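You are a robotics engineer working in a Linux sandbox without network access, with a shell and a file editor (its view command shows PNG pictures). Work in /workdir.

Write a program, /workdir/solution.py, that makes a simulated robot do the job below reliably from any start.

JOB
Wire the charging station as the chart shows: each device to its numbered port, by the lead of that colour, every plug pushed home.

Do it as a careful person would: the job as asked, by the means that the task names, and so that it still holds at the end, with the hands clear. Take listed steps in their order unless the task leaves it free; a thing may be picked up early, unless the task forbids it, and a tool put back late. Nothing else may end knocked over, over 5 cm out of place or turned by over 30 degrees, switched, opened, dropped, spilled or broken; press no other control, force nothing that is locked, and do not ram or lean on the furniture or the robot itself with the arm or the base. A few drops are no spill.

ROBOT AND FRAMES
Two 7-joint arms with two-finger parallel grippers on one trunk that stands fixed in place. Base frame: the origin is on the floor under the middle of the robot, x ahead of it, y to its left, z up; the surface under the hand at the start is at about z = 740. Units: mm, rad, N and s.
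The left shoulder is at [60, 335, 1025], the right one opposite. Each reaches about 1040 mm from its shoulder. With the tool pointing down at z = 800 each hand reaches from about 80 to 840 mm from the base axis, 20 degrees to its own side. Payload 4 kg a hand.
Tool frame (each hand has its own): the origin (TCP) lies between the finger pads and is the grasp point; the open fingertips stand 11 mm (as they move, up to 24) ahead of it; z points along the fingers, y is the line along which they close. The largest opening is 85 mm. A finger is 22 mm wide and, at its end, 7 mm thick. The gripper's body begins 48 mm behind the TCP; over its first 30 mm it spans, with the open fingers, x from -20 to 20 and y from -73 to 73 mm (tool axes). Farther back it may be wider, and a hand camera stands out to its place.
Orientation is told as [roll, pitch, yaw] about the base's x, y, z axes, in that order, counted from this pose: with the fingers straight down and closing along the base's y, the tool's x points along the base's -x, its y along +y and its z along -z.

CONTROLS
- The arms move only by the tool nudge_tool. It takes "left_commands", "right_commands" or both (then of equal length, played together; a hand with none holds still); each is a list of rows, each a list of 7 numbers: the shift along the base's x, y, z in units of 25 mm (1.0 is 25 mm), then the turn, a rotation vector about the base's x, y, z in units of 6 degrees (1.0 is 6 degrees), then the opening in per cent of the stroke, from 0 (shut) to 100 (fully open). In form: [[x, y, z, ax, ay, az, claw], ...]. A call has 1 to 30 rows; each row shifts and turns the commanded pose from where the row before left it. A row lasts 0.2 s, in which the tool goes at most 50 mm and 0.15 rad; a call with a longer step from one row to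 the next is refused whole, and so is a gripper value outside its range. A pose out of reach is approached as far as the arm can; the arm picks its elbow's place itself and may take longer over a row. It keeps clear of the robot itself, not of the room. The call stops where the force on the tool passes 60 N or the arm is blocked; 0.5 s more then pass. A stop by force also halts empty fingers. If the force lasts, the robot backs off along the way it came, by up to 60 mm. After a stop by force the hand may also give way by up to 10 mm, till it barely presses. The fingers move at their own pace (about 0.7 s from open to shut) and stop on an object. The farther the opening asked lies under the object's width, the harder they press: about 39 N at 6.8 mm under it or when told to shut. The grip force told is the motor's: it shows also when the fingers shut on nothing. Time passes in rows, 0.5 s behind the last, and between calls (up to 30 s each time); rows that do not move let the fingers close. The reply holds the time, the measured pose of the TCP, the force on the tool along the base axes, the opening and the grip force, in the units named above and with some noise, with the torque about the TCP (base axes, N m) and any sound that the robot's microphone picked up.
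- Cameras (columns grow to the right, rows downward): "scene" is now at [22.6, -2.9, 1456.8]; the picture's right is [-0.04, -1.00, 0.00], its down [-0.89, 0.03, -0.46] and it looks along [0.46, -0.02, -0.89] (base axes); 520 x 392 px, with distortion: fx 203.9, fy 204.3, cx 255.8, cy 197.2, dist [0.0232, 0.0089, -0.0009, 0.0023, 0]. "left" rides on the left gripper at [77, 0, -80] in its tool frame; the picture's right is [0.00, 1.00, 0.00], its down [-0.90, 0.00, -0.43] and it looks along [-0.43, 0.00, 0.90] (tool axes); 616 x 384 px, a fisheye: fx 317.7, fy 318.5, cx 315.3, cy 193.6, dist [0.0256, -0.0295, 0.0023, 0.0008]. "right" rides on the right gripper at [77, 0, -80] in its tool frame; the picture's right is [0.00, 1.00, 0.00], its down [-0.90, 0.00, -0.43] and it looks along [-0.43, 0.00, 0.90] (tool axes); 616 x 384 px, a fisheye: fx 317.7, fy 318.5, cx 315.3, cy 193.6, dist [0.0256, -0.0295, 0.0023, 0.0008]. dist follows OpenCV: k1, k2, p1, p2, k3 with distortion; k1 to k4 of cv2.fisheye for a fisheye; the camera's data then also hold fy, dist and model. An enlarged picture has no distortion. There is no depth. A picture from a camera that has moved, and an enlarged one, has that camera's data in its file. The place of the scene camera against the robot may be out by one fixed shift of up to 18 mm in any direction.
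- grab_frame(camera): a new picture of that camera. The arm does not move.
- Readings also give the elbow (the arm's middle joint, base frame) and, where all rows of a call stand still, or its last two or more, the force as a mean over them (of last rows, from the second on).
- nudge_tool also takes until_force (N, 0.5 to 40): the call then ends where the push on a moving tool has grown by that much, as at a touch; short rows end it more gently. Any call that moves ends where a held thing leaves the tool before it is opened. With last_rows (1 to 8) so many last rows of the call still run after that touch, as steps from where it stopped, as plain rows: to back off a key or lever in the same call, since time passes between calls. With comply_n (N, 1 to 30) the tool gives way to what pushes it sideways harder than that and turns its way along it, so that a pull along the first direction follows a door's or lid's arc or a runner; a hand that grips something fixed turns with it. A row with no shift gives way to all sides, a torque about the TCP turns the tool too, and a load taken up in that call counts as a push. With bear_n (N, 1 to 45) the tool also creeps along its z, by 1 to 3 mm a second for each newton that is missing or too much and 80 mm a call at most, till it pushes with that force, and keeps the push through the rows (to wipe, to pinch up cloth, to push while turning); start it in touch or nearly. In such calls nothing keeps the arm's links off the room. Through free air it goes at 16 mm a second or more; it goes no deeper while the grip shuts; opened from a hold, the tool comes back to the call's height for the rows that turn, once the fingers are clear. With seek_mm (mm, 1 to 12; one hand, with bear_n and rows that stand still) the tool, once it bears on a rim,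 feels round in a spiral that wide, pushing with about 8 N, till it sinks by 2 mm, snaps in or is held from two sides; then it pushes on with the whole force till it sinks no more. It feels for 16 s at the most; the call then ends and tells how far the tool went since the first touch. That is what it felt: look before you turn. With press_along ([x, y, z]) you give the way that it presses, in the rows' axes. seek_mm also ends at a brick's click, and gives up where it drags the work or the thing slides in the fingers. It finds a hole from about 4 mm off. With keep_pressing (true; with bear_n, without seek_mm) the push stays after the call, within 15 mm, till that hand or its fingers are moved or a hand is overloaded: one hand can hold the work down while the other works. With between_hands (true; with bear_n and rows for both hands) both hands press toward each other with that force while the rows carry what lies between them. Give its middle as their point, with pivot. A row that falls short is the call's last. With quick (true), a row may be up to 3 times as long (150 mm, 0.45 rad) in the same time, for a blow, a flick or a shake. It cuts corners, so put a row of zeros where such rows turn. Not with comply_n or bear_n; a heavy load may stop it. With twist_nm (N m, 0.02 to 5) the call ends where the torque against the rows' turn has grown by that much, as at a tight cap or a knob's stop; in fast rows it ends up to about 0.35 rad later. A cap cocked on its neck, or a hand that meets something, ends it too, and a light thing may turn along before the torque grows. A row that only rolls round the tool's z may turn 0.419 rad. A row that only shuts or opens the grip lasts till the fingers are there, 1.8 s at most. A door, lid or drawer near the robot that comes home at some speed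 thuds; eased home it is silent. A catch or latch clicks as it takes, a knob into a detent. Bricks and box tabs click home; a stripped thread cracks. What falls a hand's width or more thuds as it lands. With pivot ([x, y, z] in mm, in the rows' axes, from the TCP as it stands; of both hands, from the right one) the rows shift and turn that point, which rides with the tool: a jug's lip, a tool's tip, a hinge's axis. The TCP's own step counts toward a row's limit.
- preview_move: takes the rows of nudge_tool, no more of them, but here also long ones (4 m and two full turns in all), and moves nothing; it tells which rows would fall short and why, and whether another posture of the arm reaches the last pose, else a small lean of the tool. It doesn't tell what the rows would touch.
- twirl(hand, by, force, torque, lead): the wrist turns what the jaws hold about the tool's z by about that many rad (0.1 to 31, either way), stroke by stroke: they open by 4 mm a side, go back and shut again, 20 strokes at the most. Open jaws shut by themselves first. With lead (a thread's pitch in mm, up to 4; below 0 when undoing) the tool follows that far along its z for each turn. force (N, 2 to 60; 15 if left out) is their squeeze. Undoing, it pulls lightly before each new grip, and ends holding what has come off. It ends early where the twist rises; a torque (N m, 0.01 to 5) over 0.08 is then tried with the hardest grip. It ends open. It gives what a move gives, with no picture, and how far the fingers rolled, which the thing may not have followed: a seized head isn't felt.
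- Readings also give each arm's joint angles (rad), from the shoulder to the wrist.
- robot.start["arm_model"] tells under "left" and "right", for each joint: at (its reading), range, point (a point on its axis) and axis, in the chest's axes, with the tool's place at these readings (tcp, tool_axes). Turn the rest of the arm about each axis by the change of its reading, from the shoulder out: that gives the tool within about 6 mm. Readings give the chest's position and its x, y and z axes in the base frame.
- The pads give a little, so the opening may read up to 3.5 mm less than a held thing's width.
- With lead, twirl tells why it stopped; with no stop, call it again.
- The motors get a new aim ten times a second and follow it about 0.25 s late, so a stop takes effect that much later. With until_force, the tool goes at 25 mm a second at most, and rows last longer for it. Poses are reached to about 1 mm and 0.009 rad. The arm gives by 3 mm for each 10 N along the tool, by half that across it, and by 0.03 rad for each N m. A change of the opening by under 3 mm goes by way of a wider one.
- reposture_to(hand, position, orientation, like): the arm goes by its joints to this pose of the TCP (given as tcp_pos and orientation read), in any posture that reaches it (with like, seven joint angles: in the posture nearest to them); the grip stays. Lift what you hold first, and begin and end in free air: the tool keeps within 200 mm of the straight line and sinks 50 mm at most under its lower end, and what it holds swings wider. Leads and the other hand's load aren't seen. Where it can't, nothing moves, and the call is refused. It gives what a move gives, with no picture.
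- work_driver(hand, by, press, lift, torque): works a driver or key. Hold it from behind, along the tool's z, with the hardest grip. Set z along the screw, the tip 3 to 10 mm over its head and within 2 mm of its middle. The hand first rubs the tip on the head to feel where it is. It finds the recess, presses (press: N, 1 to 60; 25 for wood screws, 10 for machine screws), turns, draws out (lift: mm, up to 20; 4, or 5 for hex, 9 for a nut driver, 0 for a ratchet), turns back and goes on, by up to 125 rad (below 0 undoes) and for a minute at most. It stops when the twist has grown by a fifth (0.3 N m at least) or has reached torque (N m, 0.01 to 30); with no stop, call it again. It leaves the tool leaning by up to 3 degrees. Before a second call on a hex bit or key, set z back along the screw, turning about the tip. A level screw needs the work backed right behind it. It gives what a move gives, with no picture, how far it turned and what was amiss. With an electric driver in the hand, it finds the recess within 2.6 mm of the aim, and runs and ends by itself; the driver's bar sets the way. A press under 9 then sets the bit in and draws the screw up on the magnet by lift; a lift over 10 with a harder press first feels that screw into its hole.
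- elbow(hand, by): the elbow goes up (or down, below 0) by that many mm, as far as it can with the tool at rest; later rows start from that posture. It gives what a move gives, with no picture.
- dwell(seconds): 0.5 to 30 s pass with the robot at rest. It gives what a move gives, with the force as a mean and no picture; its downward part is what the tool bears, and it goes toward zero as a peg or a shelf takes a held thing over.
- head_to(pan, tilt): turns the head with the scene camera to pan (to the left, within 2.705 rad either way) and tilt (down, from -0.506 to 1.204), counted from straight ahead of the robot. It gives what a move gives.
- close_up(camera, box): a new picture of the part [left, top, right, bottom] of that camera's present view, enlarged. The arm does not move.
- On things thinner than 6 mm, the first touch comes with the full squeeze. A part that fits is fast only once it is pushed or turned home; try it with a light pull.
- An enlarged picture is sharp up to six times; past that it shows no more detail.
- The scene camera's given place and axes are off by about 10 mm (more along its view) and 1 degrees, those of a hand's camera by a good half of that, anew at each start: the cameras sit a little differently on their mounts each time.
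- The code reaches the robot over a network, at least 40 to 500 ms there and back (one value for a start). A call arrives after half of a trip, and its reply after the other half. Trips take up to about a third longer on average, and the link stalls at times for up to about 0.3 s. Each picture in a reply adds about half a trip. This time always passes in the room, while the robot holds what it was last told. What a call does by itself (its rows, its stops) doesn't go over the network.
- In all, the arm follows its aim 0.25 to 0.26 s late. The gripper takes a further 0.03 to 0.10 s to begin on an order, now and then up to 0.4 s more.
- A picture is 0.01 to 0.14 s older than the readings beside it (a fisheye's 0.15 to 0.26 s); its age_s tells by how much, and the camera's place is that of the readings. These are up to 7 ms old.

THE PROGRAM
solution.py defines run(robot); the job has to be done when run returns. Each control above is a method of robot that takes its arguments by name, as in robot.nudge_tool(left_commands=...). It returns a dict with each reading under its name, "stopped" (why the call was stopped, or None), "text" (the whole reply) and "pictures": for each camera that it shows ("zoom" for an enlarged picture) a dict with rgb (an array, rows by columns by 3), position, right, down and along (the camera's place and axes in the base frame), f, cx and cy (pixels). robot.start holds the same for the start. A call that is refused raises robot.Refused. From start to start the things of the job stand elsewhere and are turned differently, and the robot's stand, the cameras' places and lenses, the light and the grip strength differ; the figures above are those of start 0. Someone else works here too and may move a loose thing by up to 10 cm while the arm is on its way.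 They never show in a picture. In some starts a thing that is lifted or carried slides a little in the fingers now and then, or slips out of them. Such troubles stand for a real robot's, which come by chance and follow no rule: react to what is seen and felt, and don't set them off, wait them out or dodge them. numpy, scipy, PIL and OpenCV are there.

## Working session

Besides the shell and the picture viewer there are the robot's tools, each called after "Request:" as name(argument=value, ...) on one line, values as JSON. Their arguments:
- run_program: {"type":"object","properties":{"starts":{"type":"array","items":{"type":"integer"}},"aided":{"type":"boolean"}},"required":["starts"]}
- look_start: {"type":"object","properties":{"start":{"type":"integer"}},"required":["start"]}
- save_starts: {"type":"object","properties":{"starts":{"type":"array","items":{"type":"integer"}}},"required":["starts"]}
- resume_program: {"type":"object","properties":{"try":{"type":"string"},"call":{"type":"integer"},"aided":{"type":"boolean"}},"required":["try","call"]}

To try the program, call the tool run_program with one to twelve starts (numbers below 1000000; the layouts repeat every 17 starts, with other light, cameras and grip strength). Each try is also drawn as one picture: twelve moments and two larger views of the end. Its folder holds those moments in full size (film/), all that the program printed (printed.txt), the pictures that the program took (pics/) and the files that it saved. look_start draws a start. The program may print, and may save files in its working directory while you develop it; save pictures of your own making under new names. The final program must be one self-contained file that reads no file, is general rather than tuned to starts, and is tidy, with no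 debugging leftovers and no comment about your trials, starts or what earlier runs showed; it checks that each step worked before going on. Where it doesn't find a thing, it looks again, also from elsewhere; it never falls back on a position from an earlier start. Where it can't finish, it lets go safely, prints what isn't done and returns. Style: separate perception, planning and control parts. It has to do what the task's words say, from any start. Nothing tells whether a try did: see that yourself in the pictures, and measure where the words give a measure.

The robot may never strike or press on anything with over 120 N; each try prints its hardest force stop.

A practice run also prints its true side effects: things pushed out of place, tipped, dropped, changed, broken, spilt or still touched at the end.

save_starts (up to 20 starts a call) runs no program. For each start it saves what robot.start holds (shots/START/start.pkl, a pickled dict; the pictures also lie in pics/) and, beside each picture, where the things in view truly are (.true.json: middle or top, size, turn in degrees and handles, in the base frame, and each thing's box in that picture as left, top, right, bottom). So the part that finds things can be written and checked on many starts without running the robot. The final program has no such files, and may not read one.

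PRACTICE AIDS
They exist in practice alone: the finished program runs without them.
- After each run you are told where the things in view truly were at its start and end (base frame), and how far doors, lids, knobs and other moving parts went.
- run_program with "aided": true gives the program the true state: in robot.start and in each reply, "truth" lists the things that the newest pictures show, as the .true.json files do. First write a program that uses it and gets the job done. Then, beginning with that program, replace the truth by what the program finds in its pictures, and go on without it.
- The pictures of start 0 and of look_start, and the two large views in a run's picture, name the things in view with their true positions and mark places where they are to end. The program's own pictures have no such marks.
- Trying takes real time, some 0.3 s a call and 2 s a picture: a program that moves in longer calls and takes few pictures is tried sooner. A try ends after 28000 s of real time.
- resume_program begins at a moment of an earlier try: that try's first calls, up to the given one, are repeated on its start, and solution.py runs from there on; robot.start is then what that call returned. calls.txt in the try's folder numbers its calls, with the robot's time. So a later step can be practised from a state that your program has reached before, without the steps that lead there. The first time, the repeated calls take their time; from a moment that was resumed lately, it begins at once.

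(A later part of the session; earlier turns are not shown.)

View /workdir/runs/040_start517/film.png

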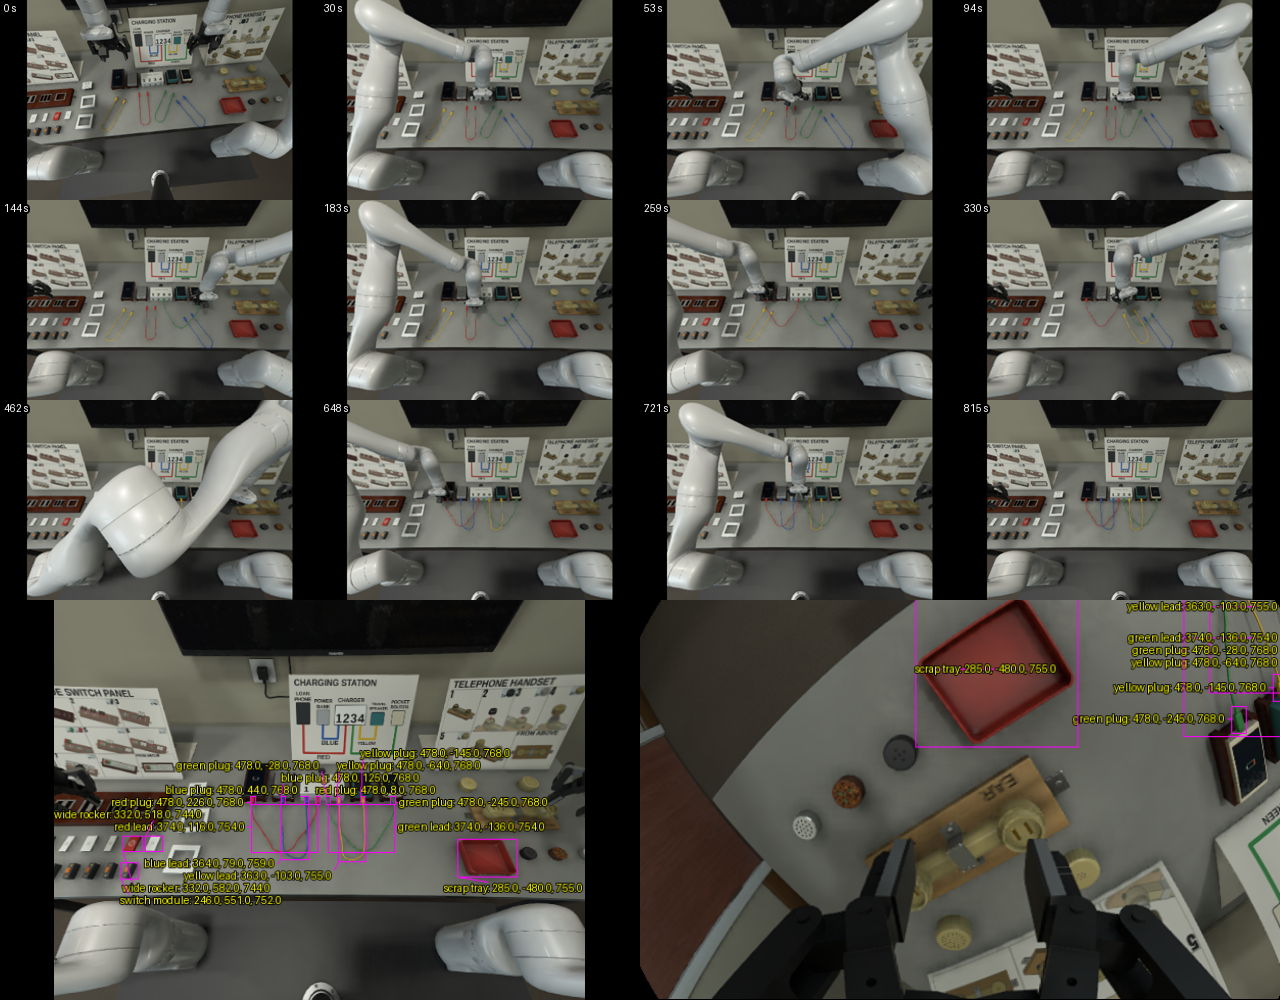

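View /workdir/runs/040_start514/film.png

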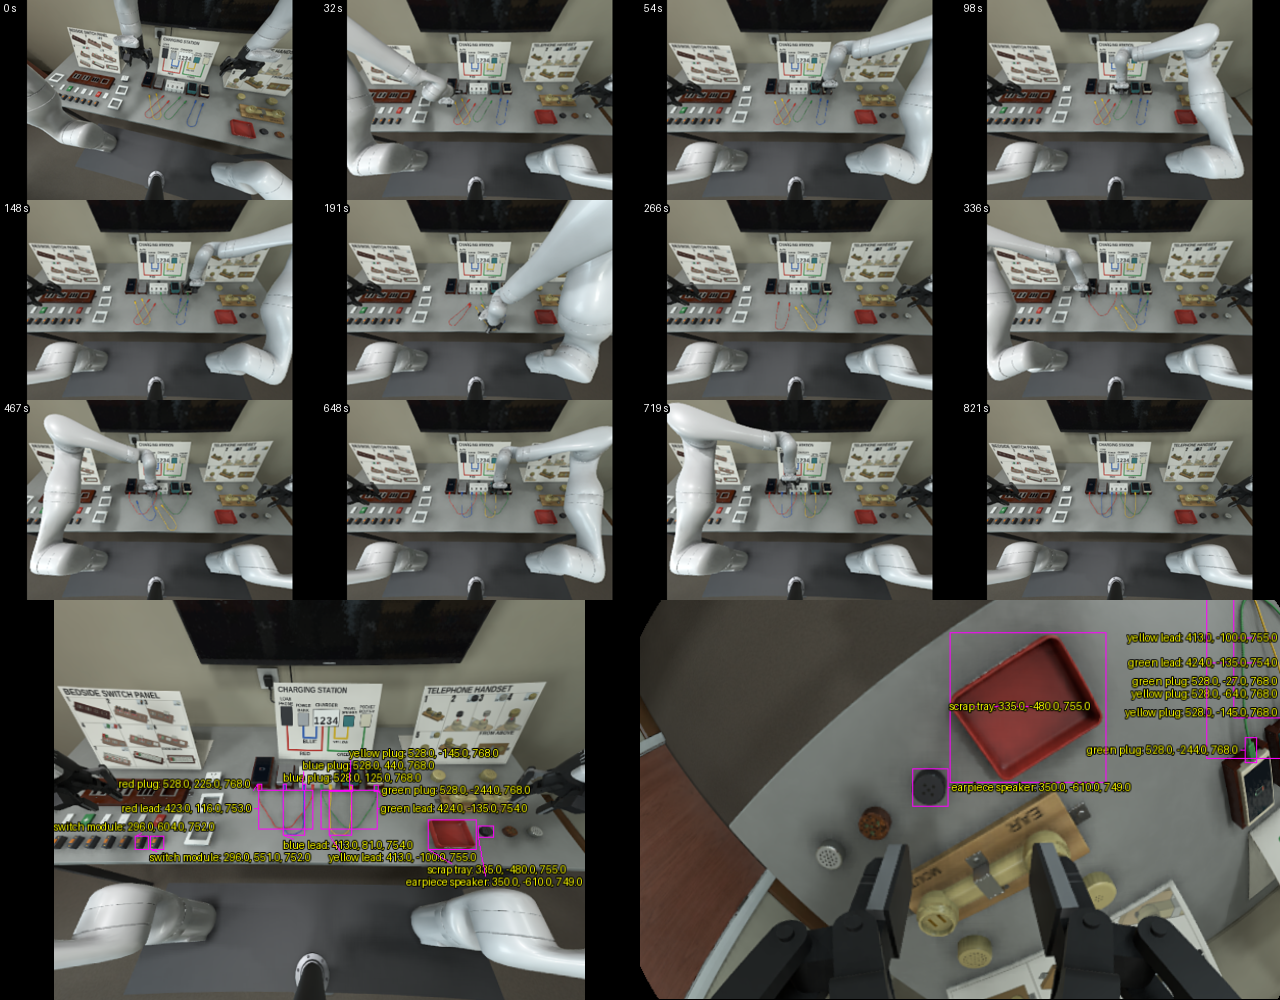

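```bash
cd /workdir && cp solution.py tmp/final_candidate2.py && md5sum solution.py && df -h . | tail -1
```

```text
f65145a10cf7d1de782d69071febcc5f  solution.py
/dev/vda        252G  6.7G   75G   9% /
```

Request:
run_program(starts=[522,523,524,525,526,527,531,532,536,537,539,540], aided=false)

```text
start 522: the program ran to its end; ended at 832 s after 457 calls; force stops 0; side effects: none; picture: runs/041_start522/film.png
truly, at the start (base frame, mm): red lead middle [358.0, 114.0, 743.0]; red plug middle [476.0, 117.0, 744.0], turned -101.0 degrees; red plug middle [468.0, 63.0, 744.0], turned -102.0 degrees; blue lead middle [302.0, -154.0, 742.0]; blue plug middle [422.0, -165.0, 744.0], turned -109.0 degrees; blue plug middle [404.0, -218.0, 744.0], turned -109.0 degrees; yellow lead middle [342.0, 188.0, 743.0]; yellow plug middle [449.0, 246.0, 744.0], turned -74.0 degrees; yellow plug middle [460.0, 193.0, 744.0], turned -78.0 degrees; green lead middle [385.0, -3.0, 742.0]; green plug middle [502.0, 22.0, 744.0], turned -91.0 degrees; green plug middle [501.0, -34.0, 744.0], turned -91.0 degrees; pocket router middle [589.0, -245.0, 768.0], turned -90.0 degrees; travel speaker middle [583.0, -145.0, 775.0], turned -90.0 degrees; power bank middle [590.0, 125.0, 768.0], turned -90.0 degrees; loan phone middle [612.0, 225.0, 768.0], turned -90.0 degrees
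truly, at the end (base frame, mm): red lead middle [424.0, 117.0, 754.0]; red plug middle [528.0, 225.0, 768.0], turned -90.0 degrees; red plug middle [528.0, 8.0, 768.0], turned -90.0 degrees; blue lead middle [413.0, 80.0, 755.0]; blue plug middle [528.0, 125.0, 768.0], turned -90.0 degrees; blue plug middle [528.0, 44.0, 768.0], turned -90.0 degrees; yellow lead middle [413.0, -100.0, 755.0]; yellow plug middle [528.0, -63.0, 768.0], turned -90.0 degrees; yellow plug middle [528.0, -144.0, 768.0], turned -90.0 degrees; green lead middle [424.0, -135.0, 753.0]; green plug middle [528.0, -28.0, 768.0], turned -90.0 degrees; green plug middle [528.0, -245.0, 768.0], turned -90.0 degrees; switch module middle [296.0, 551.0, 752.0], turned -93.0 degrees; switch module middle [296.0, 604.0, 752.0], turned -86.0 degrees; scrap tray middle [335.0, -480.0, 755.0], turned -90.0 degrees; earpiece speaker middle [350.0, -610.0, 749.0], turned -90.0 degrees
All eight plugs are home.

start 523: the program ran to its end; ended at 1009 s after 535 calls; force stops 0; side effects: none; picture: runs/041_start523/film.png
truly, at the start (base frame, mm): red lead middle [333.0, -125.0, 743.0]; red plug middle [418.0, -39.0, 744.0], turned -57.0 degrees; red plug middle [445.0, -86.0, 744.0], turned -60.0 degrees; blue lead middle [316.0, -313.0, 742.0]; blue plug middle [436.0, -318.0, 744.0], turned -106.0 degrees; blue plug middle [420.0, -372.0, 744.0], turned -106.0 degrees; yellow lead middle [302.0, -20.0, 742.0]; yellow plug middle [382.0, 70.0, 744.0], turned -55.0 degrees; yellow plug middle [414.0, 24.0, 744.0], turned -55.0 degrees; green lead middle [315.0, -180.0, 743.0]; green plug middle [436.0, -198.0, 744.0], turned -109.0 degrees; green plug middle [411.0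, -247.0, 744.0], turned -112.0 degrees; loan phone middle [562.0, 125.0, 768.0], turned -90.0 degrees; pocket router middle [539.0, -345.0, 768.0], turned -90.0 degrees; power bank middle [540.0, 25.0, 768.0], turned -90.0 degrees; earpiece cap middle [550.0, -620.0, 752.0], turned -90.0 degrees
truly, at the end (base frame, mm): red lead middle [373.0, 17.0, 755.0]; red plug middle [478.0, -92.0, 768.0], turned 90.0 degrees; red plug middle [478.0, 125.0, 768.0], turned 90.0 degrees; blue lead middle [363.0, -21.0, 755.0]; blue plug middle [478.0, 24.0, 768.0], turned -90.0 degrees; blue plug middle [478.0, -56.0, 768.0], turned -90.0 degrees; yellow lead middle [363.0, -202.0, 755.0]; yellow plug middle [478.0, -164.0, 768.0], turned -90.0 degrees; yellow plug middle [478.0, -245.0, 768.0], turned -90.0 degrees; green lead middle [374.0, -235.0, 753.0]; green plug middle [478.0, -128.0, 768.0], turned -90.0 degrees; green plug middle [478.0, -345.0, 768.0], turned -90.0 degrees; scrap tray middle [285.0, -580.0, 755.0], turned -90.0 degrees; switch module middle [246.0, 557.0, 752.0], turned -92.0 degrees; wide rocker middle [332.0, 482.0, 744.0], turned -94.0 degrees; switch module middle [246.0, 504.0, 752.0], turned -86.0 degrees
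All eight plugs are home.

start 524: the program ran to its end; ended at 903 s after 480 calls; force stops 0; side effects: none; picture: runs/041_start524/film.png
truly, at the start (base frame, mm): red lead middle [413.0, -76.0, 742.0]; red plug middle [514.0, -11.0, 744.0], turned -71.0 degrees; red plug middle [532.0, -64.0, 744.0], turned -71.0 degrees; blue lead middle [438.0, -239.0, 743.0]; blue plug middle [553.0, -272.0, 744.0], turned -119.0 degrees; blue plug middle [525.0, -322.0, 744.0], turned -119.0 degrees; yellow lead middle [380.0, 77.0, 742.0]; yellow plug middle [500.0, 83.0, 744.0], turned -101.0 degrees; yellow plug middle [489.0, 28.0, 744.0], turned -101.0 degrees; green lead middle [414.0, -260.0, 744.0]; green plug middle [503.0, -178.0, 745.0], turned -62.0 degrees; green plug middle [528.0, -228.0, 745.0], turned -60.0 degrees; power bank middle [640.0, 25.0, 768.0], turned -90.0 degrees; loan phone middle [662.0, 125.0, 768.0], turned -90.0 degrees; pocket router middle [639.0, -345.0, 768.0], turned -90.0 degrees; cover frame middle [510.0, 310.0, 747.0], turned -87.0 degrees
truly, at the end (base frame, mm): red lead middle [473.0, 16.0, 754.0]; red plug middle [578.0, 124.0, 768.0], turned -90.0 degrees; red plug middle [578.0, -91.0, 768.0], turned -90.0 degrees; blue lead middle [463.0, -19.0, 755.0]; blue plug middle [578.0, 25.0, 768.0], turned -90.0 degrees; blue plug middle [578.0, -55.0, 768.0], turned -90.0 degrees; yellow lead middle [463.0, -200.0, 755.0]; yellow plug middle [578.0, -164.0, 768.0], turned -90.0 degrees; yellow plug middle [578.0, -245.0, 768.0], turned -90.0 degrees; green lead middle [474.0, -237.0, 753.0]; green plug middle [578.0, -128.0, 768.0], turned -90.0 degrees; green plug middle [578.0, -345.0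, 768.0], turned -90.0 degrees; switch module middle [346.0, 557.0, 752.0], turned -92.0 degrees; switch module middle [346.0, 504.0, 752.0], turned -86.0 degrees; switch module middle [346.0, 610.0, 752.0], turned -85.0 degrees; scrap tray middle [385.0, -580.0, 755.0], turned -90.0 degrees
All eight plugs are home.

start 525: the program ran to its end; ended at 667 s after 406 calls; force stops 0; side effects: none; picture: runs/041_start525/film.png
truly, at the start (base frame, mm): red lead middle [358.0, 170.0, 742.0]; red plug middle [478.0, 168.0, 744.0], turned -105.0 degrees; red plug middle [464.0, 114.0, 744.0], turned -105.0 degrees; blue lead middle [362.0, -131.0, 742.0]; blue plug middle [478.0, -161.0, 744.0], turned -118.0 degrees; blue plug middle [452.0, -210.0, 744.0], turned -118.0 degrees; yellow lead middle [374.0, 272.0, 742.0]; yellow plug middle [493.0, 267.0, 744.0], turned -106.0 degrees; yellow plug middle [478.0, 213.0, 744.0], turned -106.0 degrees; green lead middle [330.0, 67.0, 742.0]; green plug middle [449.0, 51.0, 744.0], turned -111.0 degrees; green plug middle [429.0, -2.0, 744.0], turned -111.0 degrees; travel speaker middle [583.0, -95.0, 775.0], turned -90.0 degrees; pocket router middle [589.0, -195.0, 768.0], turned -90.0 degrees; loan phone middle [612.0, 275.0, 768.0], turned -90.0 degrees; socket module middle [575.0, 475.0, 754.0], turned -86.0 degrees
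truly, at the end (base frame, mm): red lead middle [424.0, 167.0, 754.0]; red plug middle [528.0, 275.0, 768.0], turned -90.0 degrees; red plug middle [528.0, 58.0, 768.0], turned -90.0 degrees; blue lead middle [413.0, 133.0, 754.0]; blue plug middle [528.0, 175.0, 768.0], turned -90.0 degrees; blue plug middle [528.0, 94.0, 768.0], turned -90.0 degrees; yellow lead middle [413.0, -51.0, 755.0]; yellow plug middle [528.0, -14.0, 768.0], turned -90.0 degrees; yellow plug middle [528.0, -95.0, 768.0], turned -90.0 degrees; green lead middle [424.0, -86.0, 754.0]; green plug middle [528.0, 22.0, 768.0], turned -90.0 degrees; green plug middle [528.0, -196.0, 768.0], turned -90.0 degrees; earpiece speaker middle [350.0, -560.0, 749.0], turned -90.0 degrees; switch module middle [296.0, 601.0, 752.0], turned -93.0 degrees; wide rocker middle [382.0, 568.0, 744.0], turned -93.0 degrees; cover frame middle [330.0, 460.0, 747.0], turned -92.0 degrees
All eight plugs are home.

start 526: the program ran to its end; ended at 664 s after 411 calls; force stops 0; side effects: none; picture: runs/041_start526/film.png
truly, at the start (base frame, mm): red lead middle [425.0, -32.0, 742.0]; red plug middle [500.0, 62.0, 744.0], turned -52.0 degrees; red plug middle [534.0, 18.0, 744.0], turned -52.0 degrees; blue lead middle [338.0, -169.0, 743.0]; blue plug middle [434.0, -93.0, 744.0], turned -65.0 degrees; blue plug middle [454.0, -147.0, 744.0], turned -64.0 degrees; yellow lead middle [415.0, 204.0, 742.0]; yellow plug middle [520.0, 262.0, 744.0], turned -75.0 degrees; yellow plug middle [535.0, 208.0, 744.0], turned -75.0 degrees; green lead middle [415.0, -161.0, 742.0]; green plug middle [510.0, -87.0, 744.0], turned -66.0 degrees; green plug middle [533.0, -139.0, 744.0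], turned -66.0 degrees; travel speaker middle [633.0, -145.0, 775.0], turned -90.0 degrees; pocket router middle [639.0, -245.0, 768.0], turned -90.0 degrees; power bank middle [640.0, 125.0, 768.0], turned -90.0 degrees; loan phone middle [662.0, 225.0, 768.0], turned -90.0 degrees
truly, at the end (base frame, mm): red lead middle [474.0, 116.0, 754.0]; red plug middle [578.0, 225.0, 768.0], turned -90.0 degrees; red plug middle [578.0, 8.0, 768.0], turned -90.0 degrees; blue lead middle [463.0, 81.0, 754.0]; blue plug middle [578.0, 125.0, 768.0], turned -90.0 degrees; blue plug middle [578.0, 44.0, 768.0], turned -90.0 degrees; yellow lead middle [463.0, -100.0, 755.0]; yellow plug middle [578.0, -64.0, 768.0], turned -90.0 degrees; yellow plug middle [578.0, -145.0, 768.0], turned -90.0 degrees; green lead middle [474.0, -136.0, 754.0]; green plug middle [578.0, -27.0, 768.0], turned -90.0 degrees; green plug middle [578.0, -244.0, 768.0], turned -90.0 degrees; switch module middle [346.0, 551.0, 752.0], turned -93.0 degrees; switch module middle [346.0, 604.0, 752.0], turned -86.0 degrees; scrap tray middle [385.0, -480.0, 755.0], turned -90.0 degrees; earpiece speaker middle [400.0, -610.0, 749.0], turned -90.0 degrees
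All eight plugs are home.

start 527: the program ran to its end; ended at 842 s after 436 calls; force stops 0; side effects: none; picture: runs/041_start527/film.png
truly, at the start (base frame, mm): red lead middle [265.0, -112.0, 745.0]; red plug middle [348.0, -22.0, 744.0], turned -57.0 degrees; red plug middle [380.0, -76.0, 745.0], turned -58.0 degrees; blue lead middle [308.0, -244.0, 742.0]; blue plug middle [427.0, -261.0, 744.0], turned -112.0 degrees; blue plug middle [406.0, -313.0, 744.0], turned -112.0 degrees; yellow lead middle [325.0, 72.0, 742.0]; yellow plug middle [445.0, 73.0, 744.0], turned -103.0 degrees; yellow plug middle [433.0, 18.0, 744.0], turned -103.0 degrees; green lead middle [298.0, -110.0, 742.0]; green plug middle [417.0, -126.0, 744.0], turned -112.0 degrees; green plug middle [395.0, -179.0, 744.0], turned -109.0 degrees; loan phone middle [562.0, 175.0, 768.0], turned -90.0 degrees; power bank middle [540.0, 75.0, 768.0], turned -90.0 degrees; pocket router middle [539.0, -295.0, 768.0], turned -90.0 degrees; travel speaker middle [533.0, -195.0, 775.0], turned -90.0 degrees
truly, at the end (base frame, mm): red lead middle [373.0, 66.0, 753.0]; red plug middle [478.0, 175.0, 768.0], turned -90.0 degrees; red plug middle [478.0, -42.0, 768.0], turned -90.0 degrees; blue lead middle [363.0, 31.0, 754.0]; blue plug middle [478.0, 76.0, 768.0], turned -90.0 degrees; blue plug middle [478.0, -6.0, 768.0], turned -90.0 degrees; yellow lead middle [363.0, -151.0, 755.0]; yellow plug middle [478.0, -114.0, 768.0], turned -90.0 degrees; yellow plug middle [478.0, -195.0, 768.0], turned -90.0 degrees; green lead middle [374.0, -185.0, 754.0]; green plug middle [478.0, -78.0, 768.0], turned -90.0 degrees; green plug middle [478.0, -294.0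, 768.0], turned -90.0 degrees; wide rocker middle [332.0, 532.0, 744.0], turned -94.0 degrees; scrap tray middle [285.0, -530.0, 755.0], turned -90.0 degrees; switch module middle [246.0, 554.0, 752.0], turned -86.0 degrees; switch module middle [246.0, 501.0, 752.0], turned -93.0 degrees
All eight plugs are home.

start 531: the program ran to its end; ended at 973 s after 470 calls; force stops 0; side effects: none; picture: runs/041_start531/film.png
truly, at the start (base frame, mm): red lead middle [354.0, 105.0, 744.0]; red plug middle [473.0, 70.0, 745.0], turned -120.0 degrees; red plug middle [436.0, 21.0, 744.0], turned -117.0 degrees; blue lead middle [363.0, -182.0, 742.0]; blue plug middle [483.0, -187.0, 744.0], turned -106.0 degrees; blue plug middle [468.0, -240.0, 744.0], turned -106.0 degrees; yellow lead middle [360.0, 102.0, 744.0]; yellow plug middle [454.0, 175.0, 744.0], turned -69.0 degrees; yellow plug middle [481.0, 122.0, 744.0], turned -66.0 degrees; green lead middle [375.0, -27.0, 742.0]; green plug middle [490.0, -61.0, 744.0], turned -120.0 degrees; green plug middle [462.0, -110.0, 744.0], turned -120.0 degrees; loan phone middle [612.0, 225.0, 768.0], turned -90.0 degrees; power bank middle [590.0, 125.0, 768.0], turned -90.0 degrees; cover frame middle [460.0, 410.0, 747.0], turned -87.0 degrees; travel speaker middle [583.0, -145.0, 775.0], turned -90.0 degrees
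truly, at the end (base frame, mm): red lead middle [423.0, 116.0, 753.0]; red plug middle [528.0, 224.0, 768.0], turned -90.0 degrees; red plug middle [528.0, 8.0, 768.0], turned -90.0 degrees; blue lead middle [413.0, 81.0, 754.0]; blue plug middle [528.0, 125.0, 768.0], turned -90.0 degrees; blue plug middle [528.0, 44.0, 768.0], turned -90.0 degrees; yellow lead middle [413.0, -101.0, 755.0]; yellow plug middle [528.0, -64.0, 768.0], turned -90.0 degrees; yellow plug middle [528.0, -145.0, 768.0], turned -90.0 degrees; green lead middle [424.0, -136.0, 753.0]; green plug middle [528.0, -28.0, 768.0], turned -90.0 degrees; green plug middle [528.0, -244.0, 768.0], turned -90.0 degrees; switch module middle [296.0, 551.0, 752.0], turned -93.0 degrees; switch module middle [296.0, 604.0, 752.0], turned -86.0 degrees; scrap tray middle [335.0, -480.0, 755.0], turned -90.0 degrees; earpiece speaker middle [350.0, -610.0, 749.0], turned -90.0 degrees
Setback: there is no room for the fingers at the yellow lead.
Setback: there is no room for the fingers at the yellow lead.
All eight plugs are home.

start 532: the program ran to its end; ended at 876 s after 510 calls; force stops 0; side effects: none; picture: runs/041_start532/film.png
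truly, at the start (base frame, mm): red lead middle [346.0, -40.0, 742.0]; red plug middle [435.0, 40.0, 744.0], turned -62.0 degrees; red plug middle [462.0, -9.0, 744.0], turned -62.0 degrees; blue lead middle [331.0, -278.0, 743.0]; blue plug middle [451.0, -268.0, 744.0], turned -92.0 degrees; blue plug middle [441.0, -319.0, 744.0], turned -100.0 degrees; yellow lead middle [263.0, 97.0, 742.0]; yellow plug middle [380.0, 69.0, 744.0], turned -117.0 degrees; yellow plug middle [354.0, 19.0, 744.0], turned -117.0 degrees; green lead middle [336.0, -205.0, 743.0]; green plug middle [442.0, -144.0, 744.0], turned -74.0 degrees; green plug middle [453.0, -200.0, 744.0], turned -73.0 degrees; pocket router middle [589.0, -295.0, 768.0], turned -90.0 degrees; travel speaker middle [583.0, -195.0, 775.0], turned -90.0 degrees; power bank middle [590.0, 75.0, 768.0], turned -90.0 degrees; earpiece cap middle [600.0, -570.0, 752.0], turned -90.0 degrees
truly, at the end (base frame, mm): red lead middle [423.0, 67.0, 754.0]; red plug middle [528.0, 175.0, 768.0], turned -90.0 degrees; red plug middle [528.0, -42.0, 768.0], turned -90.0 degrees; blue lead middle [413.0, 33.0, 755.0]; blue plug middle [528.0, 75.0, 768.0], turned -90.0 degrees; blue plug middle [528.0, -6.0, 768.0], turned -90.0 degrees; yellow lead middle [413.0, -152.0, 755.0]; yellow plug middle [528.0, -114.0, 768.0], turned -90.0 degrees; yellow plug middle [528.0, -195.0, 768.0], turned -90.0 degrees; green lead middle [424.0, -187.0, 754.0]; green plug middle [528.0, -78.0, 768.0], turned -90.0 degrees; green plug middle [528.0, -296.0, 768.0], turned -90.0 degrees; switch module middle [296.0, 554.0, 752.0], turned -86.0 degrees; switch module middle [296.0, 501.0, 752.0], turned -93.0 degrees; scrap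 tray middle [335.0, -530.0, 755.0], turned -90.0 degrees; switch module middle [296.0, 607.0, 752.0], turned -92.0 degrees
All eight plugs are home.

start 536: the program ran to its end; ended at 1115 s after 640 calls; force stops 0; side effects: none; picture: runs/041_start536/film.png
truly, at the start (base frame, mm): red lead middle [352.0, 45.0, 743.0]; red plug middle [448.0, 118.0, 744.0], turned -65.0 degrees; red plug middle [470.0, 65.0, 744.0], turned -66.0 degrees; blue lead middle [316.0, -141.0, 742.0]; blue plug middle [434.0, -162.0, 744.0], turned -114.0 degrees; blue plug middle [412.0, -213.0, 744.0], turned -114.0 degrees; yellow lead middle [386.0, 234.0, 742.0]; yellow plug middle [502.0, 267.0, 744.0], turned -87.0 degrees; yellow plug middle [504.0, 211.0, 744.0], turned -87.0 degrees; green lead middle [333.0, 33.0, 744.0]; green plug middle [451.0, 13.0, 745.0], turned -113.0 degrees; green plug middle [428.0, -39.0, 744.0], turned -113.0 degrees; travel speaker middle [583.0, -145.0, 775.0], turned -90.0 degrees; power bank middle [590.0, 125.0, 768.0], turned -90.0 degrees; pocket router middle [589.0, -245.0, 768.0], turned -90.0 degrees; loan phone middle [612.0, 225.0, 768.0], turned -90.0 degrees
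truly, at the end (base frame, mm): red lead middle [423.0, 117.0, 757.0]; red plug middle [528.0, 225.0, 768.0], turned -90.0 degrees; red plug middle [528.0, 8.0, 768.0], turned -90.0 degrees; blue lead middle [413.0, 87.0, 753.0]; blue plug middle [528.0, 125.0, 768.0], turned -90.0 degrees; blue plug middle [528.0, 44.0, 768.0], turned -90.0 degrees; yellow lead middle [417.0, -78.0, 755.0]; yellow plug middle [528.0, -64.0, 768.0], turned -90.0 degrees; yellow plug middle [528.0, -144.0, 768.0], turned -90.0 degrees; green lead middle [425.0, -137.0, 753.0]; green plug middle [528.0, -28.0, 768.0], turned -90.0 degrees; green plug middle [528.0, -245.0, 768.0], turned -90.0 degrees; switch module middle [296.0, 551.0, 752.0], turned -93.0 degrees; switch module middle [296.0, 604.0, 752.0], turned -86.0 degrees; scrap tray middle [335.0, -480.0, 755.0], turned -90.0 degrees; earpiece speaker middle [350.0, -610.0, 749.0], turned -90.0 degrees
Setback: the red cable is not where it was seen.
Setback: the red cable is not where it was seen.
Setback: there is no room for the fingers at the red lead.
Setback: the fingers did not close on the red lead alone.
Setback: the fingers did not close on the red lead alone.
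Setback: the left arm did not arrive: stopped in row 11 (left hand): the force on the tool changed by as much as was asked; the commanded pose now lies on the row's line, as far along as the tool got.
All eight plugs are home.

start 537: the program ran to its end; ended at 940 s after 499 calls; force stops 0; side effects: none; picture: runs/041_start537/film.png
truly, at the start (base frame, mm): red lead middle [363.0, 62.0, 743.0]; red plug middle [471.0, 12.0, 744.0], turned -127.0 degrees; red plug middle [439.0, -31.0, 744.0], turned -128.0 degrees; blue lead middle [281.0, -210.0, 742.0]; blue plug middle [395.0, -247.0, 744.0], turned -122.0 degrees; blue plug middle [366.0, -295.0, 744.0], turned -122.0 degrees; yellow lead middle [366.0, 111.0, 743.0]; yellow plug middle [482.0, 116.0, 744.0], turned -97.0 degrees; yellow plug middle [481.0, 79.0, 744.0], turned -99.0 degrees; green lead middle [376.0, -99.0, 742.0]; green plug middle [491.0, -65.0, 744.0], turned -87.0 degrees; green plug middle [493.0, -121.0, 744.0], turned -87.0 degrees; pocket router middle [589.0, -345.0, 768.0], turned -90.0 degrees; travel speaker middle [583.0, -245.0, 775.0], turned -90.0 degrees; earpiece cap middle [600.0, -620.0, 752.0], turned -90.0 degrees; power bank middle [590.0, 25.0, 768.0], turned -90.0 degrees
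truly, at the end (base frame, mm): red lead middle [423.0, 14.0, 754.0]; red plug middle [528.0, 126.0, 768.0], turned -90.0 degrees; red plug middle [528.0, -92.0, 768.0], turned -90.0 degrees; blue lead middle [413.0, -21.0, 755.0]; blue plug middle [528.0, 24.0, 768.0], turned -90.0 degrees; blue plug middle [528.0, -56.0, 768.0], turned -90.0 degrees; yellow lead middle [413.0, -202.0, 755.0]; yellow plug middle [528.0, -164.0, 768.0], turned -90.0 degrees; yellow plug middle [528.0, -245.0, 768.0], turned -90.0 degrees; green lead middle [424.0, -236.0, 754.0]; green plug middle [528.0, -128.0, 768.0], turned -90.0 degrees; green plug middle [528.0, -345.0, 768.0], turned -90.0 degrees; switch module middle [296.0, 557.0, 752.0], turned -92.0 degrees; scrap tray middle [335.0, -580.0, 755.0], turned -90.0 degrees; switch module middle [296.0, 504.0, 752.0], turned -86.0 degrees; switch module middle [296.0, 610.0, 752.0], turned -85.0 degrees
All eight plugs are home.

start 539: the program ran to its end; ended at 1037 s after 488 calls; force stops 0; side effects: none; picture: runs/041_start539/film.png
truly, at the start (base frame, mm): red lead middle [358.0, 114.0, 743.0]; red plug middle [476.0, 117.0, 744.0], turned -101.0 degrees; red plug middle [468.0, 63.0, 744.0], turned -102.0 degrees; blue lead middle [302.0, -154.0, 742.0]; blue plug middle [422.0, -165.0, 744.0], turned -109.0 degrees; blue plug middle [404.0, -218.0, 744.0], turned -109.0 degrees; yellow lead middle [342.0, 188.0, 743.0]; yellow plug middle [449.0, 246.0, 744.0], turned -74.0 degrees; yellow plug middle [460.0, 193.0, 744.0], turned -78.0 degrees; green lead middle [385.0, -3.0, 742.0]; green plug middle [502.0, 22.0, 744.0], turned -91.0 degrees; green plug middle [501.0, -34.0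, 744.0], turned -91.0 degrees; pocket router middle [589.0, -245.0, 768.0], turned -90.0 degrees; travel speaker middle [583.0, -145.0, 775.0], turned -90.0 degrees; loan phone middle [612.0, 225.0, 768.0], turned -90.0 degrees; power bank middle [590.0, 125.0, 768.0], turned -90.0 degrees
truly, at the end (base frame, mm): red lead middle [423.0, 116.0, 753.0]; red plug middle [528.0, 224.0, 768.0], turned -90.0 degrees; red plug middle [528.0, 8.0, 768.0], turned -90.0 degrees; blue lead middle [413.0, 80.0, 755.0]; blue plug middle [528.0, 124.0, 768.0], turned -90.0 degrees; blue plug middle [528.0, 44.0, 768.0], turned -90.0 degrees; yellow lead middle [413.0, -109.0, 754.0]; yellow plug middle [528.0, -64.0, 768.0], turned -90.0 degrees; yellow plug middle [528.0, -144.0, 768.0], turned -90.0 degrees; green lead middle [424.0, -136.0, 753.0]; green plug middle [528.0, -28.0, 768.0], turned -90.0 degrees; green plug middle [528.0, -244.0, 768.0], turned -90.0 degrees; switch module middle [296.0, 551.0, 752.0], turned -93.0 degrees; switch module middle [296.0, 604.0, 752.0], turned -86.0 degrees; wide rocker middle [382.0, 518.0, 744.0], turned -93.0 degrees; scrap tray middle [335.0, -480.0, 755.0], turned -90.0 degrees
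All eight plugs are home.

start 540: the program ran to its end; ended at 1035 s after 609 calls; force stops 0; side effects: none; picture: runs/041_start540/film.png
truly, at the start (base frame, mm): red lead middle [333.0, -125.0, 743.0]; red plug middle [418.0, -39.0, 744.0], turned -57.0 degrees; red plug middle [445.0, -86.0, 744.0], turned -60.0 degrees; blue lead middle [316.0, -313.0, 742.0]; blue plug middle [436.0, -318.0, 744.0], turned -106.0 degrees; blue plug middle [420.0, -372.0, 744.0], turned -106.0 degrees; yellow lead middle [302.0, -20.0, 742.0]; yellow plug middle [382.0, 70.0, 744.0], turned -55.0 degrees; yellow plug middle [414.0, 24.0, 744.0], turned -55.0 degrees; green lead middle [315.0, -180.0, 743.0]; green plug middle [436.0, -198.0, 744.0], turned -109.0 degrees; green plug middle [411.0, -247.0, 744.0], turned -112.0 degrees; power bank middle [540.0, 25.0, 768.0], turned -90.0 degrees; loan phone middle [562.0, 125.0, 768.0], turned -90.0 degrees; pocket router middle [539.0, -345.0, 768.0], turned -90.0 degrees; travel speaker middle [533.0, -245.0, 775.0], turned -90.0 degrees
truly, at the end (base frame, mm): red lead middle [373.0, 17.0, 755.0]; red plug middle [478.0, -92.0, 768.0], turned 90.0 degrees; red plug middle [478.0, 125.0, 768.0], turned 90.0 degrees; blue lead middle [363.0, -19.0, 755.0]; blue plug middle [478.0, 24.0, 768.0], turned -90.0 degrees; blue plug middle [478.0, -56.0, 768.0], turned -90.0 degrees; yellow lead middle [363.0, -206.0, 754.0]; yellow plug middle [478.0, -163.0, 768.0], turned -90.0 degrees; yellow plug middle [478.0, -244.0, 768.0], turned -90.0 degrees; green lead middle [374.0, -234.0, 753.0]; green plug middle [478.0, -128.0, 768.0], turned -90.0 degrees; green plug middle [478.0, -344.0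, 768.0], turned -90.0 degrees; scrap tray middle [285.0, -580.0, 755.0], turned -90.0 degrees; wide rocker middle [332.0, 482.0, 744.0], turned -94.0 degrees; switch module middle [246.0, 557.0, 752.0], turned -92.0 degrees; switch module middle [246.0, 504.0, 752.0], turned -86.0 degrees
All eight plugs are home.
```

View /workdir/runs/041_start536/film.png

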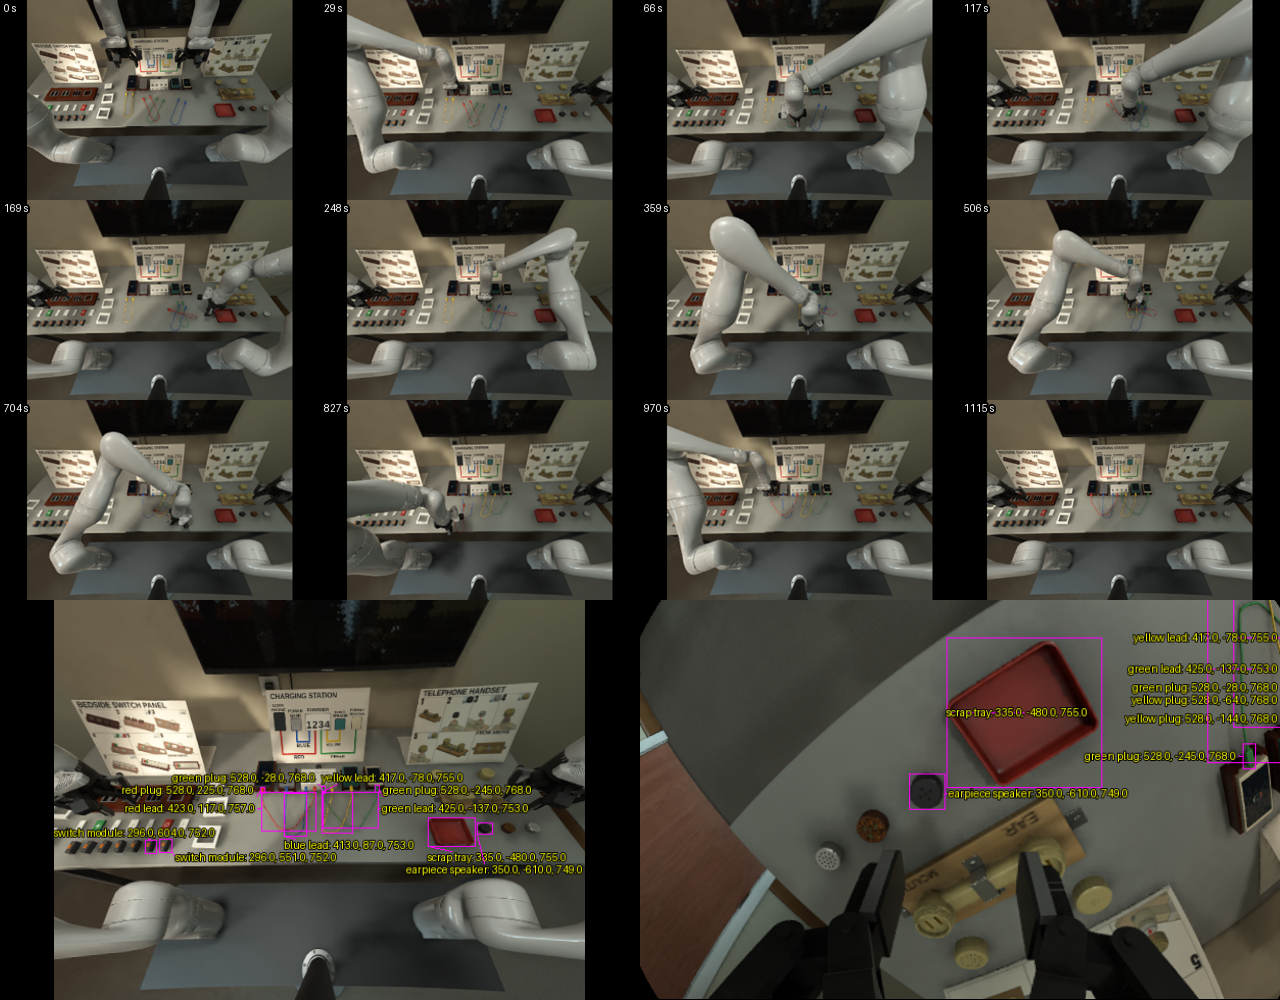

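```bash
cd /workdir && ls runs/041_start536 && cat dev/mont.py && cat dev/clean_sv.py && head -5 runs/041_start536/calls.txt && ls runs/041_start536/pics | grep png | tr '\n' ' '; grep -ril "thud" runs/040_start*/calls.txt runs/041_start*/calls.txt runs/04[01]_start*/printed.txt
```

```text
calls.txt
film
film.png
pics
printed.txt
solution.py
import cv2, numpy as np, sys
def mont(ims, cols, out, labels=None, scale=1.0):
    h=max(i.shape[0] for i in ims); w=max(i.shape[1] for i in ims)
    rows=[]
    for r in range(0,len(ims),cols):
        hh=max(i.shape[0] for i in ims[r:r+cols])
        row=np.zeros((hh,w*cols,3),np.uint8)
        for k,i in enumerate(ims[r:r+cols]):
            row[:i.shape[0],k*w:k*w+i.shape[1]]=i
            if labels: cv2.putText(row,str(labels[r+k]),(k*w+4,18),0,0.6,(0,255,255),1)
        rows.append(row)
    m=np.vstack(rows)
    if scale!=1: m=cv2.resize(m,None,fx=scale,fy=scale,interpolation=cv2.INTER_AREA if scale<1 else cv2.INTER_CUBIC)
    cv2.imwrite(out,m)
if __name__=='__main__':
    d=sys.argv[1]; cols=int(sys.argv[2]); sc=float(sys.argv[3]); names=sys.argv[4:]
    import glob
    fs=[glob.glob(f'{d}/pics/{n}*.png')[0] for n in names]
    mont([cv2.imread(f) for f in fs],cols,'/workdir/tmp/a.png',names,sc)
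# surveys of a clean run, rebuilt from its pictures and the true place of the station
import sys; sys.path.insert(0,'/workdir/dev')
from lib import *
def pic(d,n):
    f=glob.glob(f'{d}/pics/{n:03d}_*.png')[0]; p=json.load(open(f[:-4]+'.json'))
    p['rgb']=cv2.imread(f)[...,::-1].copy(); return p
def station_of(d):
    s=int(d.split('start')[-1])%17
    T={t['name']:t for t in json.load(open(f'/workdir/shots/{s}/pics/000_scene.true.json'))['things']}
    mid=np.array([T['power bank']['centre'][0]-50, T['power bank']['centre'][1]-135,768.])
    v=View(pic(d,10)); px=None
    for g in (0,0.15,-0.15):
        px=find_charger_ports(v,mid,g,45)
        if px is not None: break
    mount=fit_mount(v,px,port_row(mid,0.,36.))
    ports=[Port(n,c,np.array([0,y,0.])) for n,c,y in (('phone','red',235),('2','red',18),('bank','blue',135),('1','blue',54),('speaker','yellow',-135),('4','yellow',-54),('router','green',-235),('3','green',-18))]
    return Station({'left':mid,'right':mid},0.,ports),mount
def survey_numbers(d):
    ns=sorted(int(os.path.basename(f)[:3]) for f in glob.glob(d+'/pics/*_zoom.json') if json.load(open(f))['position'][2]>1400)
    return [n for n in ns if n+1 in ns and n>60 and (n+2 not in ns)]
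def survey_at(d,n):
    st,mount=station_of(d); views=[View(pic(d,k),mount) for k in (n,n+1)]
    return Survey(st,views),views
if __name__=='__main__':
    from v_sv import picture
    d=sys.argv[1]; ims=[]
    for n in map(int,sys.argv[2:]):
        sv,views=survey_at(d,n); st=sv.station
        for c in COLOURS:
            for e in sv.ends[c]: print(n,c,e.plug and (np.int32(st.local(e.plug.centre)),round(e.plug.yaw,2),round(e.plug.score,2)),len(e.line),np.int32(st.local(e.line[[0,-1]])).tolist())
        for m,_ in zip(Planner(st).moves(sv),range(4)):
            print('   move',m.grip.end.colour,np.int32(st.local(m.grip.point)),round(m.grip.yaw,2),m.grip.reach,m.port and m.port.name,m.bend is not None,m.upright,[(np.int32(st.local(s.point)).tolist(),round(float(s.yaw),2)) for s in m.spots[:2]])
        ims.append(picture(sv,views))
    mont(ims,1,'/workdir/tmp/a.png',sys.argv[2:],1.0)
1 3.4 s nudge_tool
2 6.5 s nudge_tool
3 9.4 s reposture_to
4 10.5 s head_to
5 11.5 s dwell
000_left.png 000_right.png 000_scene.png 008_scene.png 009_zoom.png 010_zoom.png 014_zoom.png 017_zoom.png 020_zoom.png 024_zoom.png 027_zoom.png 031_zoom.png 034_zoom.png 037_zoom.png 042_zoom.png 046_zoom.png 049_zoom.png 052_zoom.png 056_zoom.png 059_zoom.png 063_zoom.png 066_zoom.png 068_zoom.png 069_zoom.png 071_zoom.png 075_zoom.png 094_zoom.png 099_zoom.png 100_zoom.png 104_zoom.png 109_zoom.png 110_zoom.png 114_zoom.png 134_zoom.png 135_zoom.png 138_zoom.png 143_zoom.png 144_zoom.png 148_zoom.png 152_zoom.png 153_zoom.png 157_zoom.png 174_zoom.png 179_zoom.png 180_zoom.png 183_zoom.png 192_zoom.png 207_zoom.png 208_zoom.png 211_zoom.png 220_zoom.png 233_zoom.png 234_zoom.png 237_zoom.png 254_zoom.png 258_zoom.png 259_zoom.png 263_zoom.png 271_zoom.png 285_zoom.png 286_zoom.png 289_zoom.png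 298_zoom.png 312_zoom.png 313_zoom.png 316_zoom.png 329_zoom.png 330_zoom.png 333_zoom.png 345_zoom.png 346_zoom.png 349_zoom.png 365_zoom.png 371_zoom.png 372_zoom.png 375_zoom.png 383_zoom.png 397_zoom.png 398_zoom.png 401_zoom.png 410_zoom.png 422_zoom.png 423_zoom.png 426_zoom.png 441_zoom.png 442_zoom.png 445_zoom.png 461_zoom.png 466_zoom.png 467_zoom.png 470_zoom.png 484_zoom.png 485_zoom.png 489_zoom.png 497_zoom.png 510_zoom.png 511_zoom.png 515_zoom.png 530_zoom.png 536_zoom.png 537_zoom.png 540_zoom.png 548_zoom.png 560_zoom.png 561_zoom.png 565_zoom.png 573_zoom.png 585_zoom.png 586_zoom.png 588_zoom.png 602_zoom.png 614_zoom.png 627_zoom.png 642_zoom.png 655_zoom.png 669_zoom.png 682_zoom.png 694_zoom.png 695_zoom.png 
```

```bash
cd /workdir && python3 dev/clean_sv.py runs/041_start536 68 99 109 134 2>&1 | tail -70; cp tmp/a.png tmp/b.png; python3 dev/mont.py runs/041_start536 3 0.7 071 075 094 104 114 138 148 157 174
```

```text
68 red (array([-91, 128], dtype=int32), np.float64(0.43), np.float64(0.93)) 111 [[-105, 122], [-58, 78]]
68 red (array([-69,  75], dtype=int32), np.float64(0.41), np.float64(0.92)) 111 [[-83, 69], [-79, 131]]
68 yellow (array([-36, 274], dtype=int32), np.float64(0.06), np.float64(0.84)) 111 [[-51, 273], [-21, 221]]
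68 yellow (array([-34, 219], dtype=int32), np.float64(0.07), np.float64(0.83)) 111 [[-49, 218], [-24, 276]]
68 green (array([-110,  -28], dtype=int32), np.float64(-0.41), np.float64(0.91)) 109 [[-124, -22], [-76, 18]]
68 green (array([-87,  23], dtype=int32), np.float64(-0.41), np.float64(0.9)) 109 [[-101, 29], [-100, -35]]
   move green [-285   64] -1.49 203.0 None True False [([-296, 52], -0.0), ([-287, 92], -0.15)]
   move green [-282   79] -2.05 219.0 None True False [([-296, 52], -0.0), ([-287, 92], -0.15)]
   move green [-271   91] -2.63 235.0 None True False [([-296, 52], -0.0), ([-287, 92], -0.15)]
   move green [-255   94] 3.14 251.0 None True False [([-296, 52], -0.0), ([-287, 92], -0.15)]
99 red (array([-92, 102], dtype=int32), np.float64(0.83), np.float64(0.92)) 48 [[-102, 91], [-236, -34]]
99 red (array([-64,  67], dtype=int32), np.float64(0.42), np.float64(0.85)) 48 [[-78, 61], [-234, -34]]
99 yellow (array([-37, 274], dtype=int32), np.float64(0.07), np.float64(0.89)) 111 [[-52, 273], [-21, 222]]
99 yellow (array([-35, 219], dtype=int32), np.float64(0.06), np.float64(0.88)) 111 [[-50, 218], [-23, 276]]
99 green (array([ -80, -146], dtype=int32), np.float64(0.06), np.float64(0.95)) 109 [[-95, -147], [-70, -186]]
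99 green (array([ -83, -187], dtype=int32), np.float64(-0.05), np.float64(0.94)) 109 [[-98, -186], [-67, -146]]
99 blue (array([-127, -203], dtype=int32), np.float64(-0.42), np.float64(0.91)) 112 [[-140, -196], [-97, -155]]
99 blue (array([-109, -156], dtype=int32), np.float64(-0.23), np.float64(0.73)) 112 [[-123, -152], [-117, -209]]
   move red [-200  -19] -2.41 40.0 None False True [([-200, -19], -2.41)]
   move red [-192  -10] -2.3 52.0 None False True [([-192, -10], -2.3)]
   move red [-184   -1] -2.31 64.0 None False True [([-184, -1], -2.31)]
   move red [-176    7] -2.3 76.0 None False True [([-176, 7], -2.3)]
109 red (array([-92, 102], dtype=int32), np.float64(0.83), np.float64(0.92)) 48 [[-102, 91], [-236, -34]]
109 red (array([-64,  68], dtype=int32), np.float64(0.42), np.float64(0.85)) 48 [[-77, 61], [-234, -34]]
109 yellow (array([-37, 274], dtype=int32), np.float64(0.07), np.float64(0.89)) 111 [[-52, 273], [-20, 222]]
109 yellow (array([-35, 219], dtype=int32), np.float64(0.05), np.float64(0.89)) 111 [[-50, 218], [-23, 276]]
109 green (array([ -80, -146], dtype=int32), np.float64(0.05), np.float64(0.95)) 109 [[-95, -147], [-70, -187]]
109 green (array([ -83, -187], dtype=int32), np.float64(-0.05), np.float64(0.94)) 109 [[-98, -186], [-67, -144]]
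109 blue (array([-127, -203], dtype=int32), np.float64(-0.43), np.float64(0.91)) 112 [[-140, -196], [-97, -155]]
109 blue (array([-109, -156], dtype=int32), np.float64(-0.22), np.float64(0.73)) 112 [[-123, -153], [-116, -209]]
   move red [-200  -19] -2.4 40.0 None False True [([-200, -19], -2.4)]
   move red [-192  -10] -2.3 52.0 None False True [([-192, -10], -2.3)]
   move red [-184   -1] -2.31 64.0 None False True [([-184, -1], -2.31)]
   move red [-176    7] -2.31 76.0 None False True [([-176, 7], -2.31)]
134 red None 121 [[-129, -63], [-127, -63]]
134 red None 121 [[-127, -63], [-129, -63]]
134 yellow (array([-37, 274], dtype=int32), np.float64(0.06), np.float64(0.89)) 111 [[-52, 273], [-20, 219]]
134 yellow (array([-34, 219], dtype=int32), np.float64(0.05), np.float64(0.88)) 111 [[-49, 218], [-23, 276]]
134 green (array([ -80, -146], dtype=int32), np.float64(0.06), np.float64(0.95)) 109 [[-95, -147], [-69, -185]]
134 green (array([ -83, -187], dtype=int32), np.float64(-0.04), np.float64(0.94)) 108 [[-98, -187], [-70, -148]]
134 blue (array([-127, -203], dtype=int32), np.float64(-0.42), np.float64(0.91)) 112 [[-140, -196], [-97, -155]]
134 blue (array([-109, -156], dtype=int32), np.float64(-0.22), np.float64(0.73)) 112 [[-124, -153], [-117, -210]]
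   move red [-194 -265] -2.13 256.0 None True False [([-296, 124], -0.0), ([-296, 68], 0.3)]
   move red [-218 -257] 1.72 220.0 None True False [([-296, 124], -0.0), ([-296, 68], 0.3)]
   move red [-189 -250] -1.79 272.0 None True False [([-296, 124], -0.0), ([-296, 68], 0.3)]
   move red [-217 -242] 1.29 204.0 None True False [([-296, 124], -0.0), ([-296, 68], 0.3)]
```

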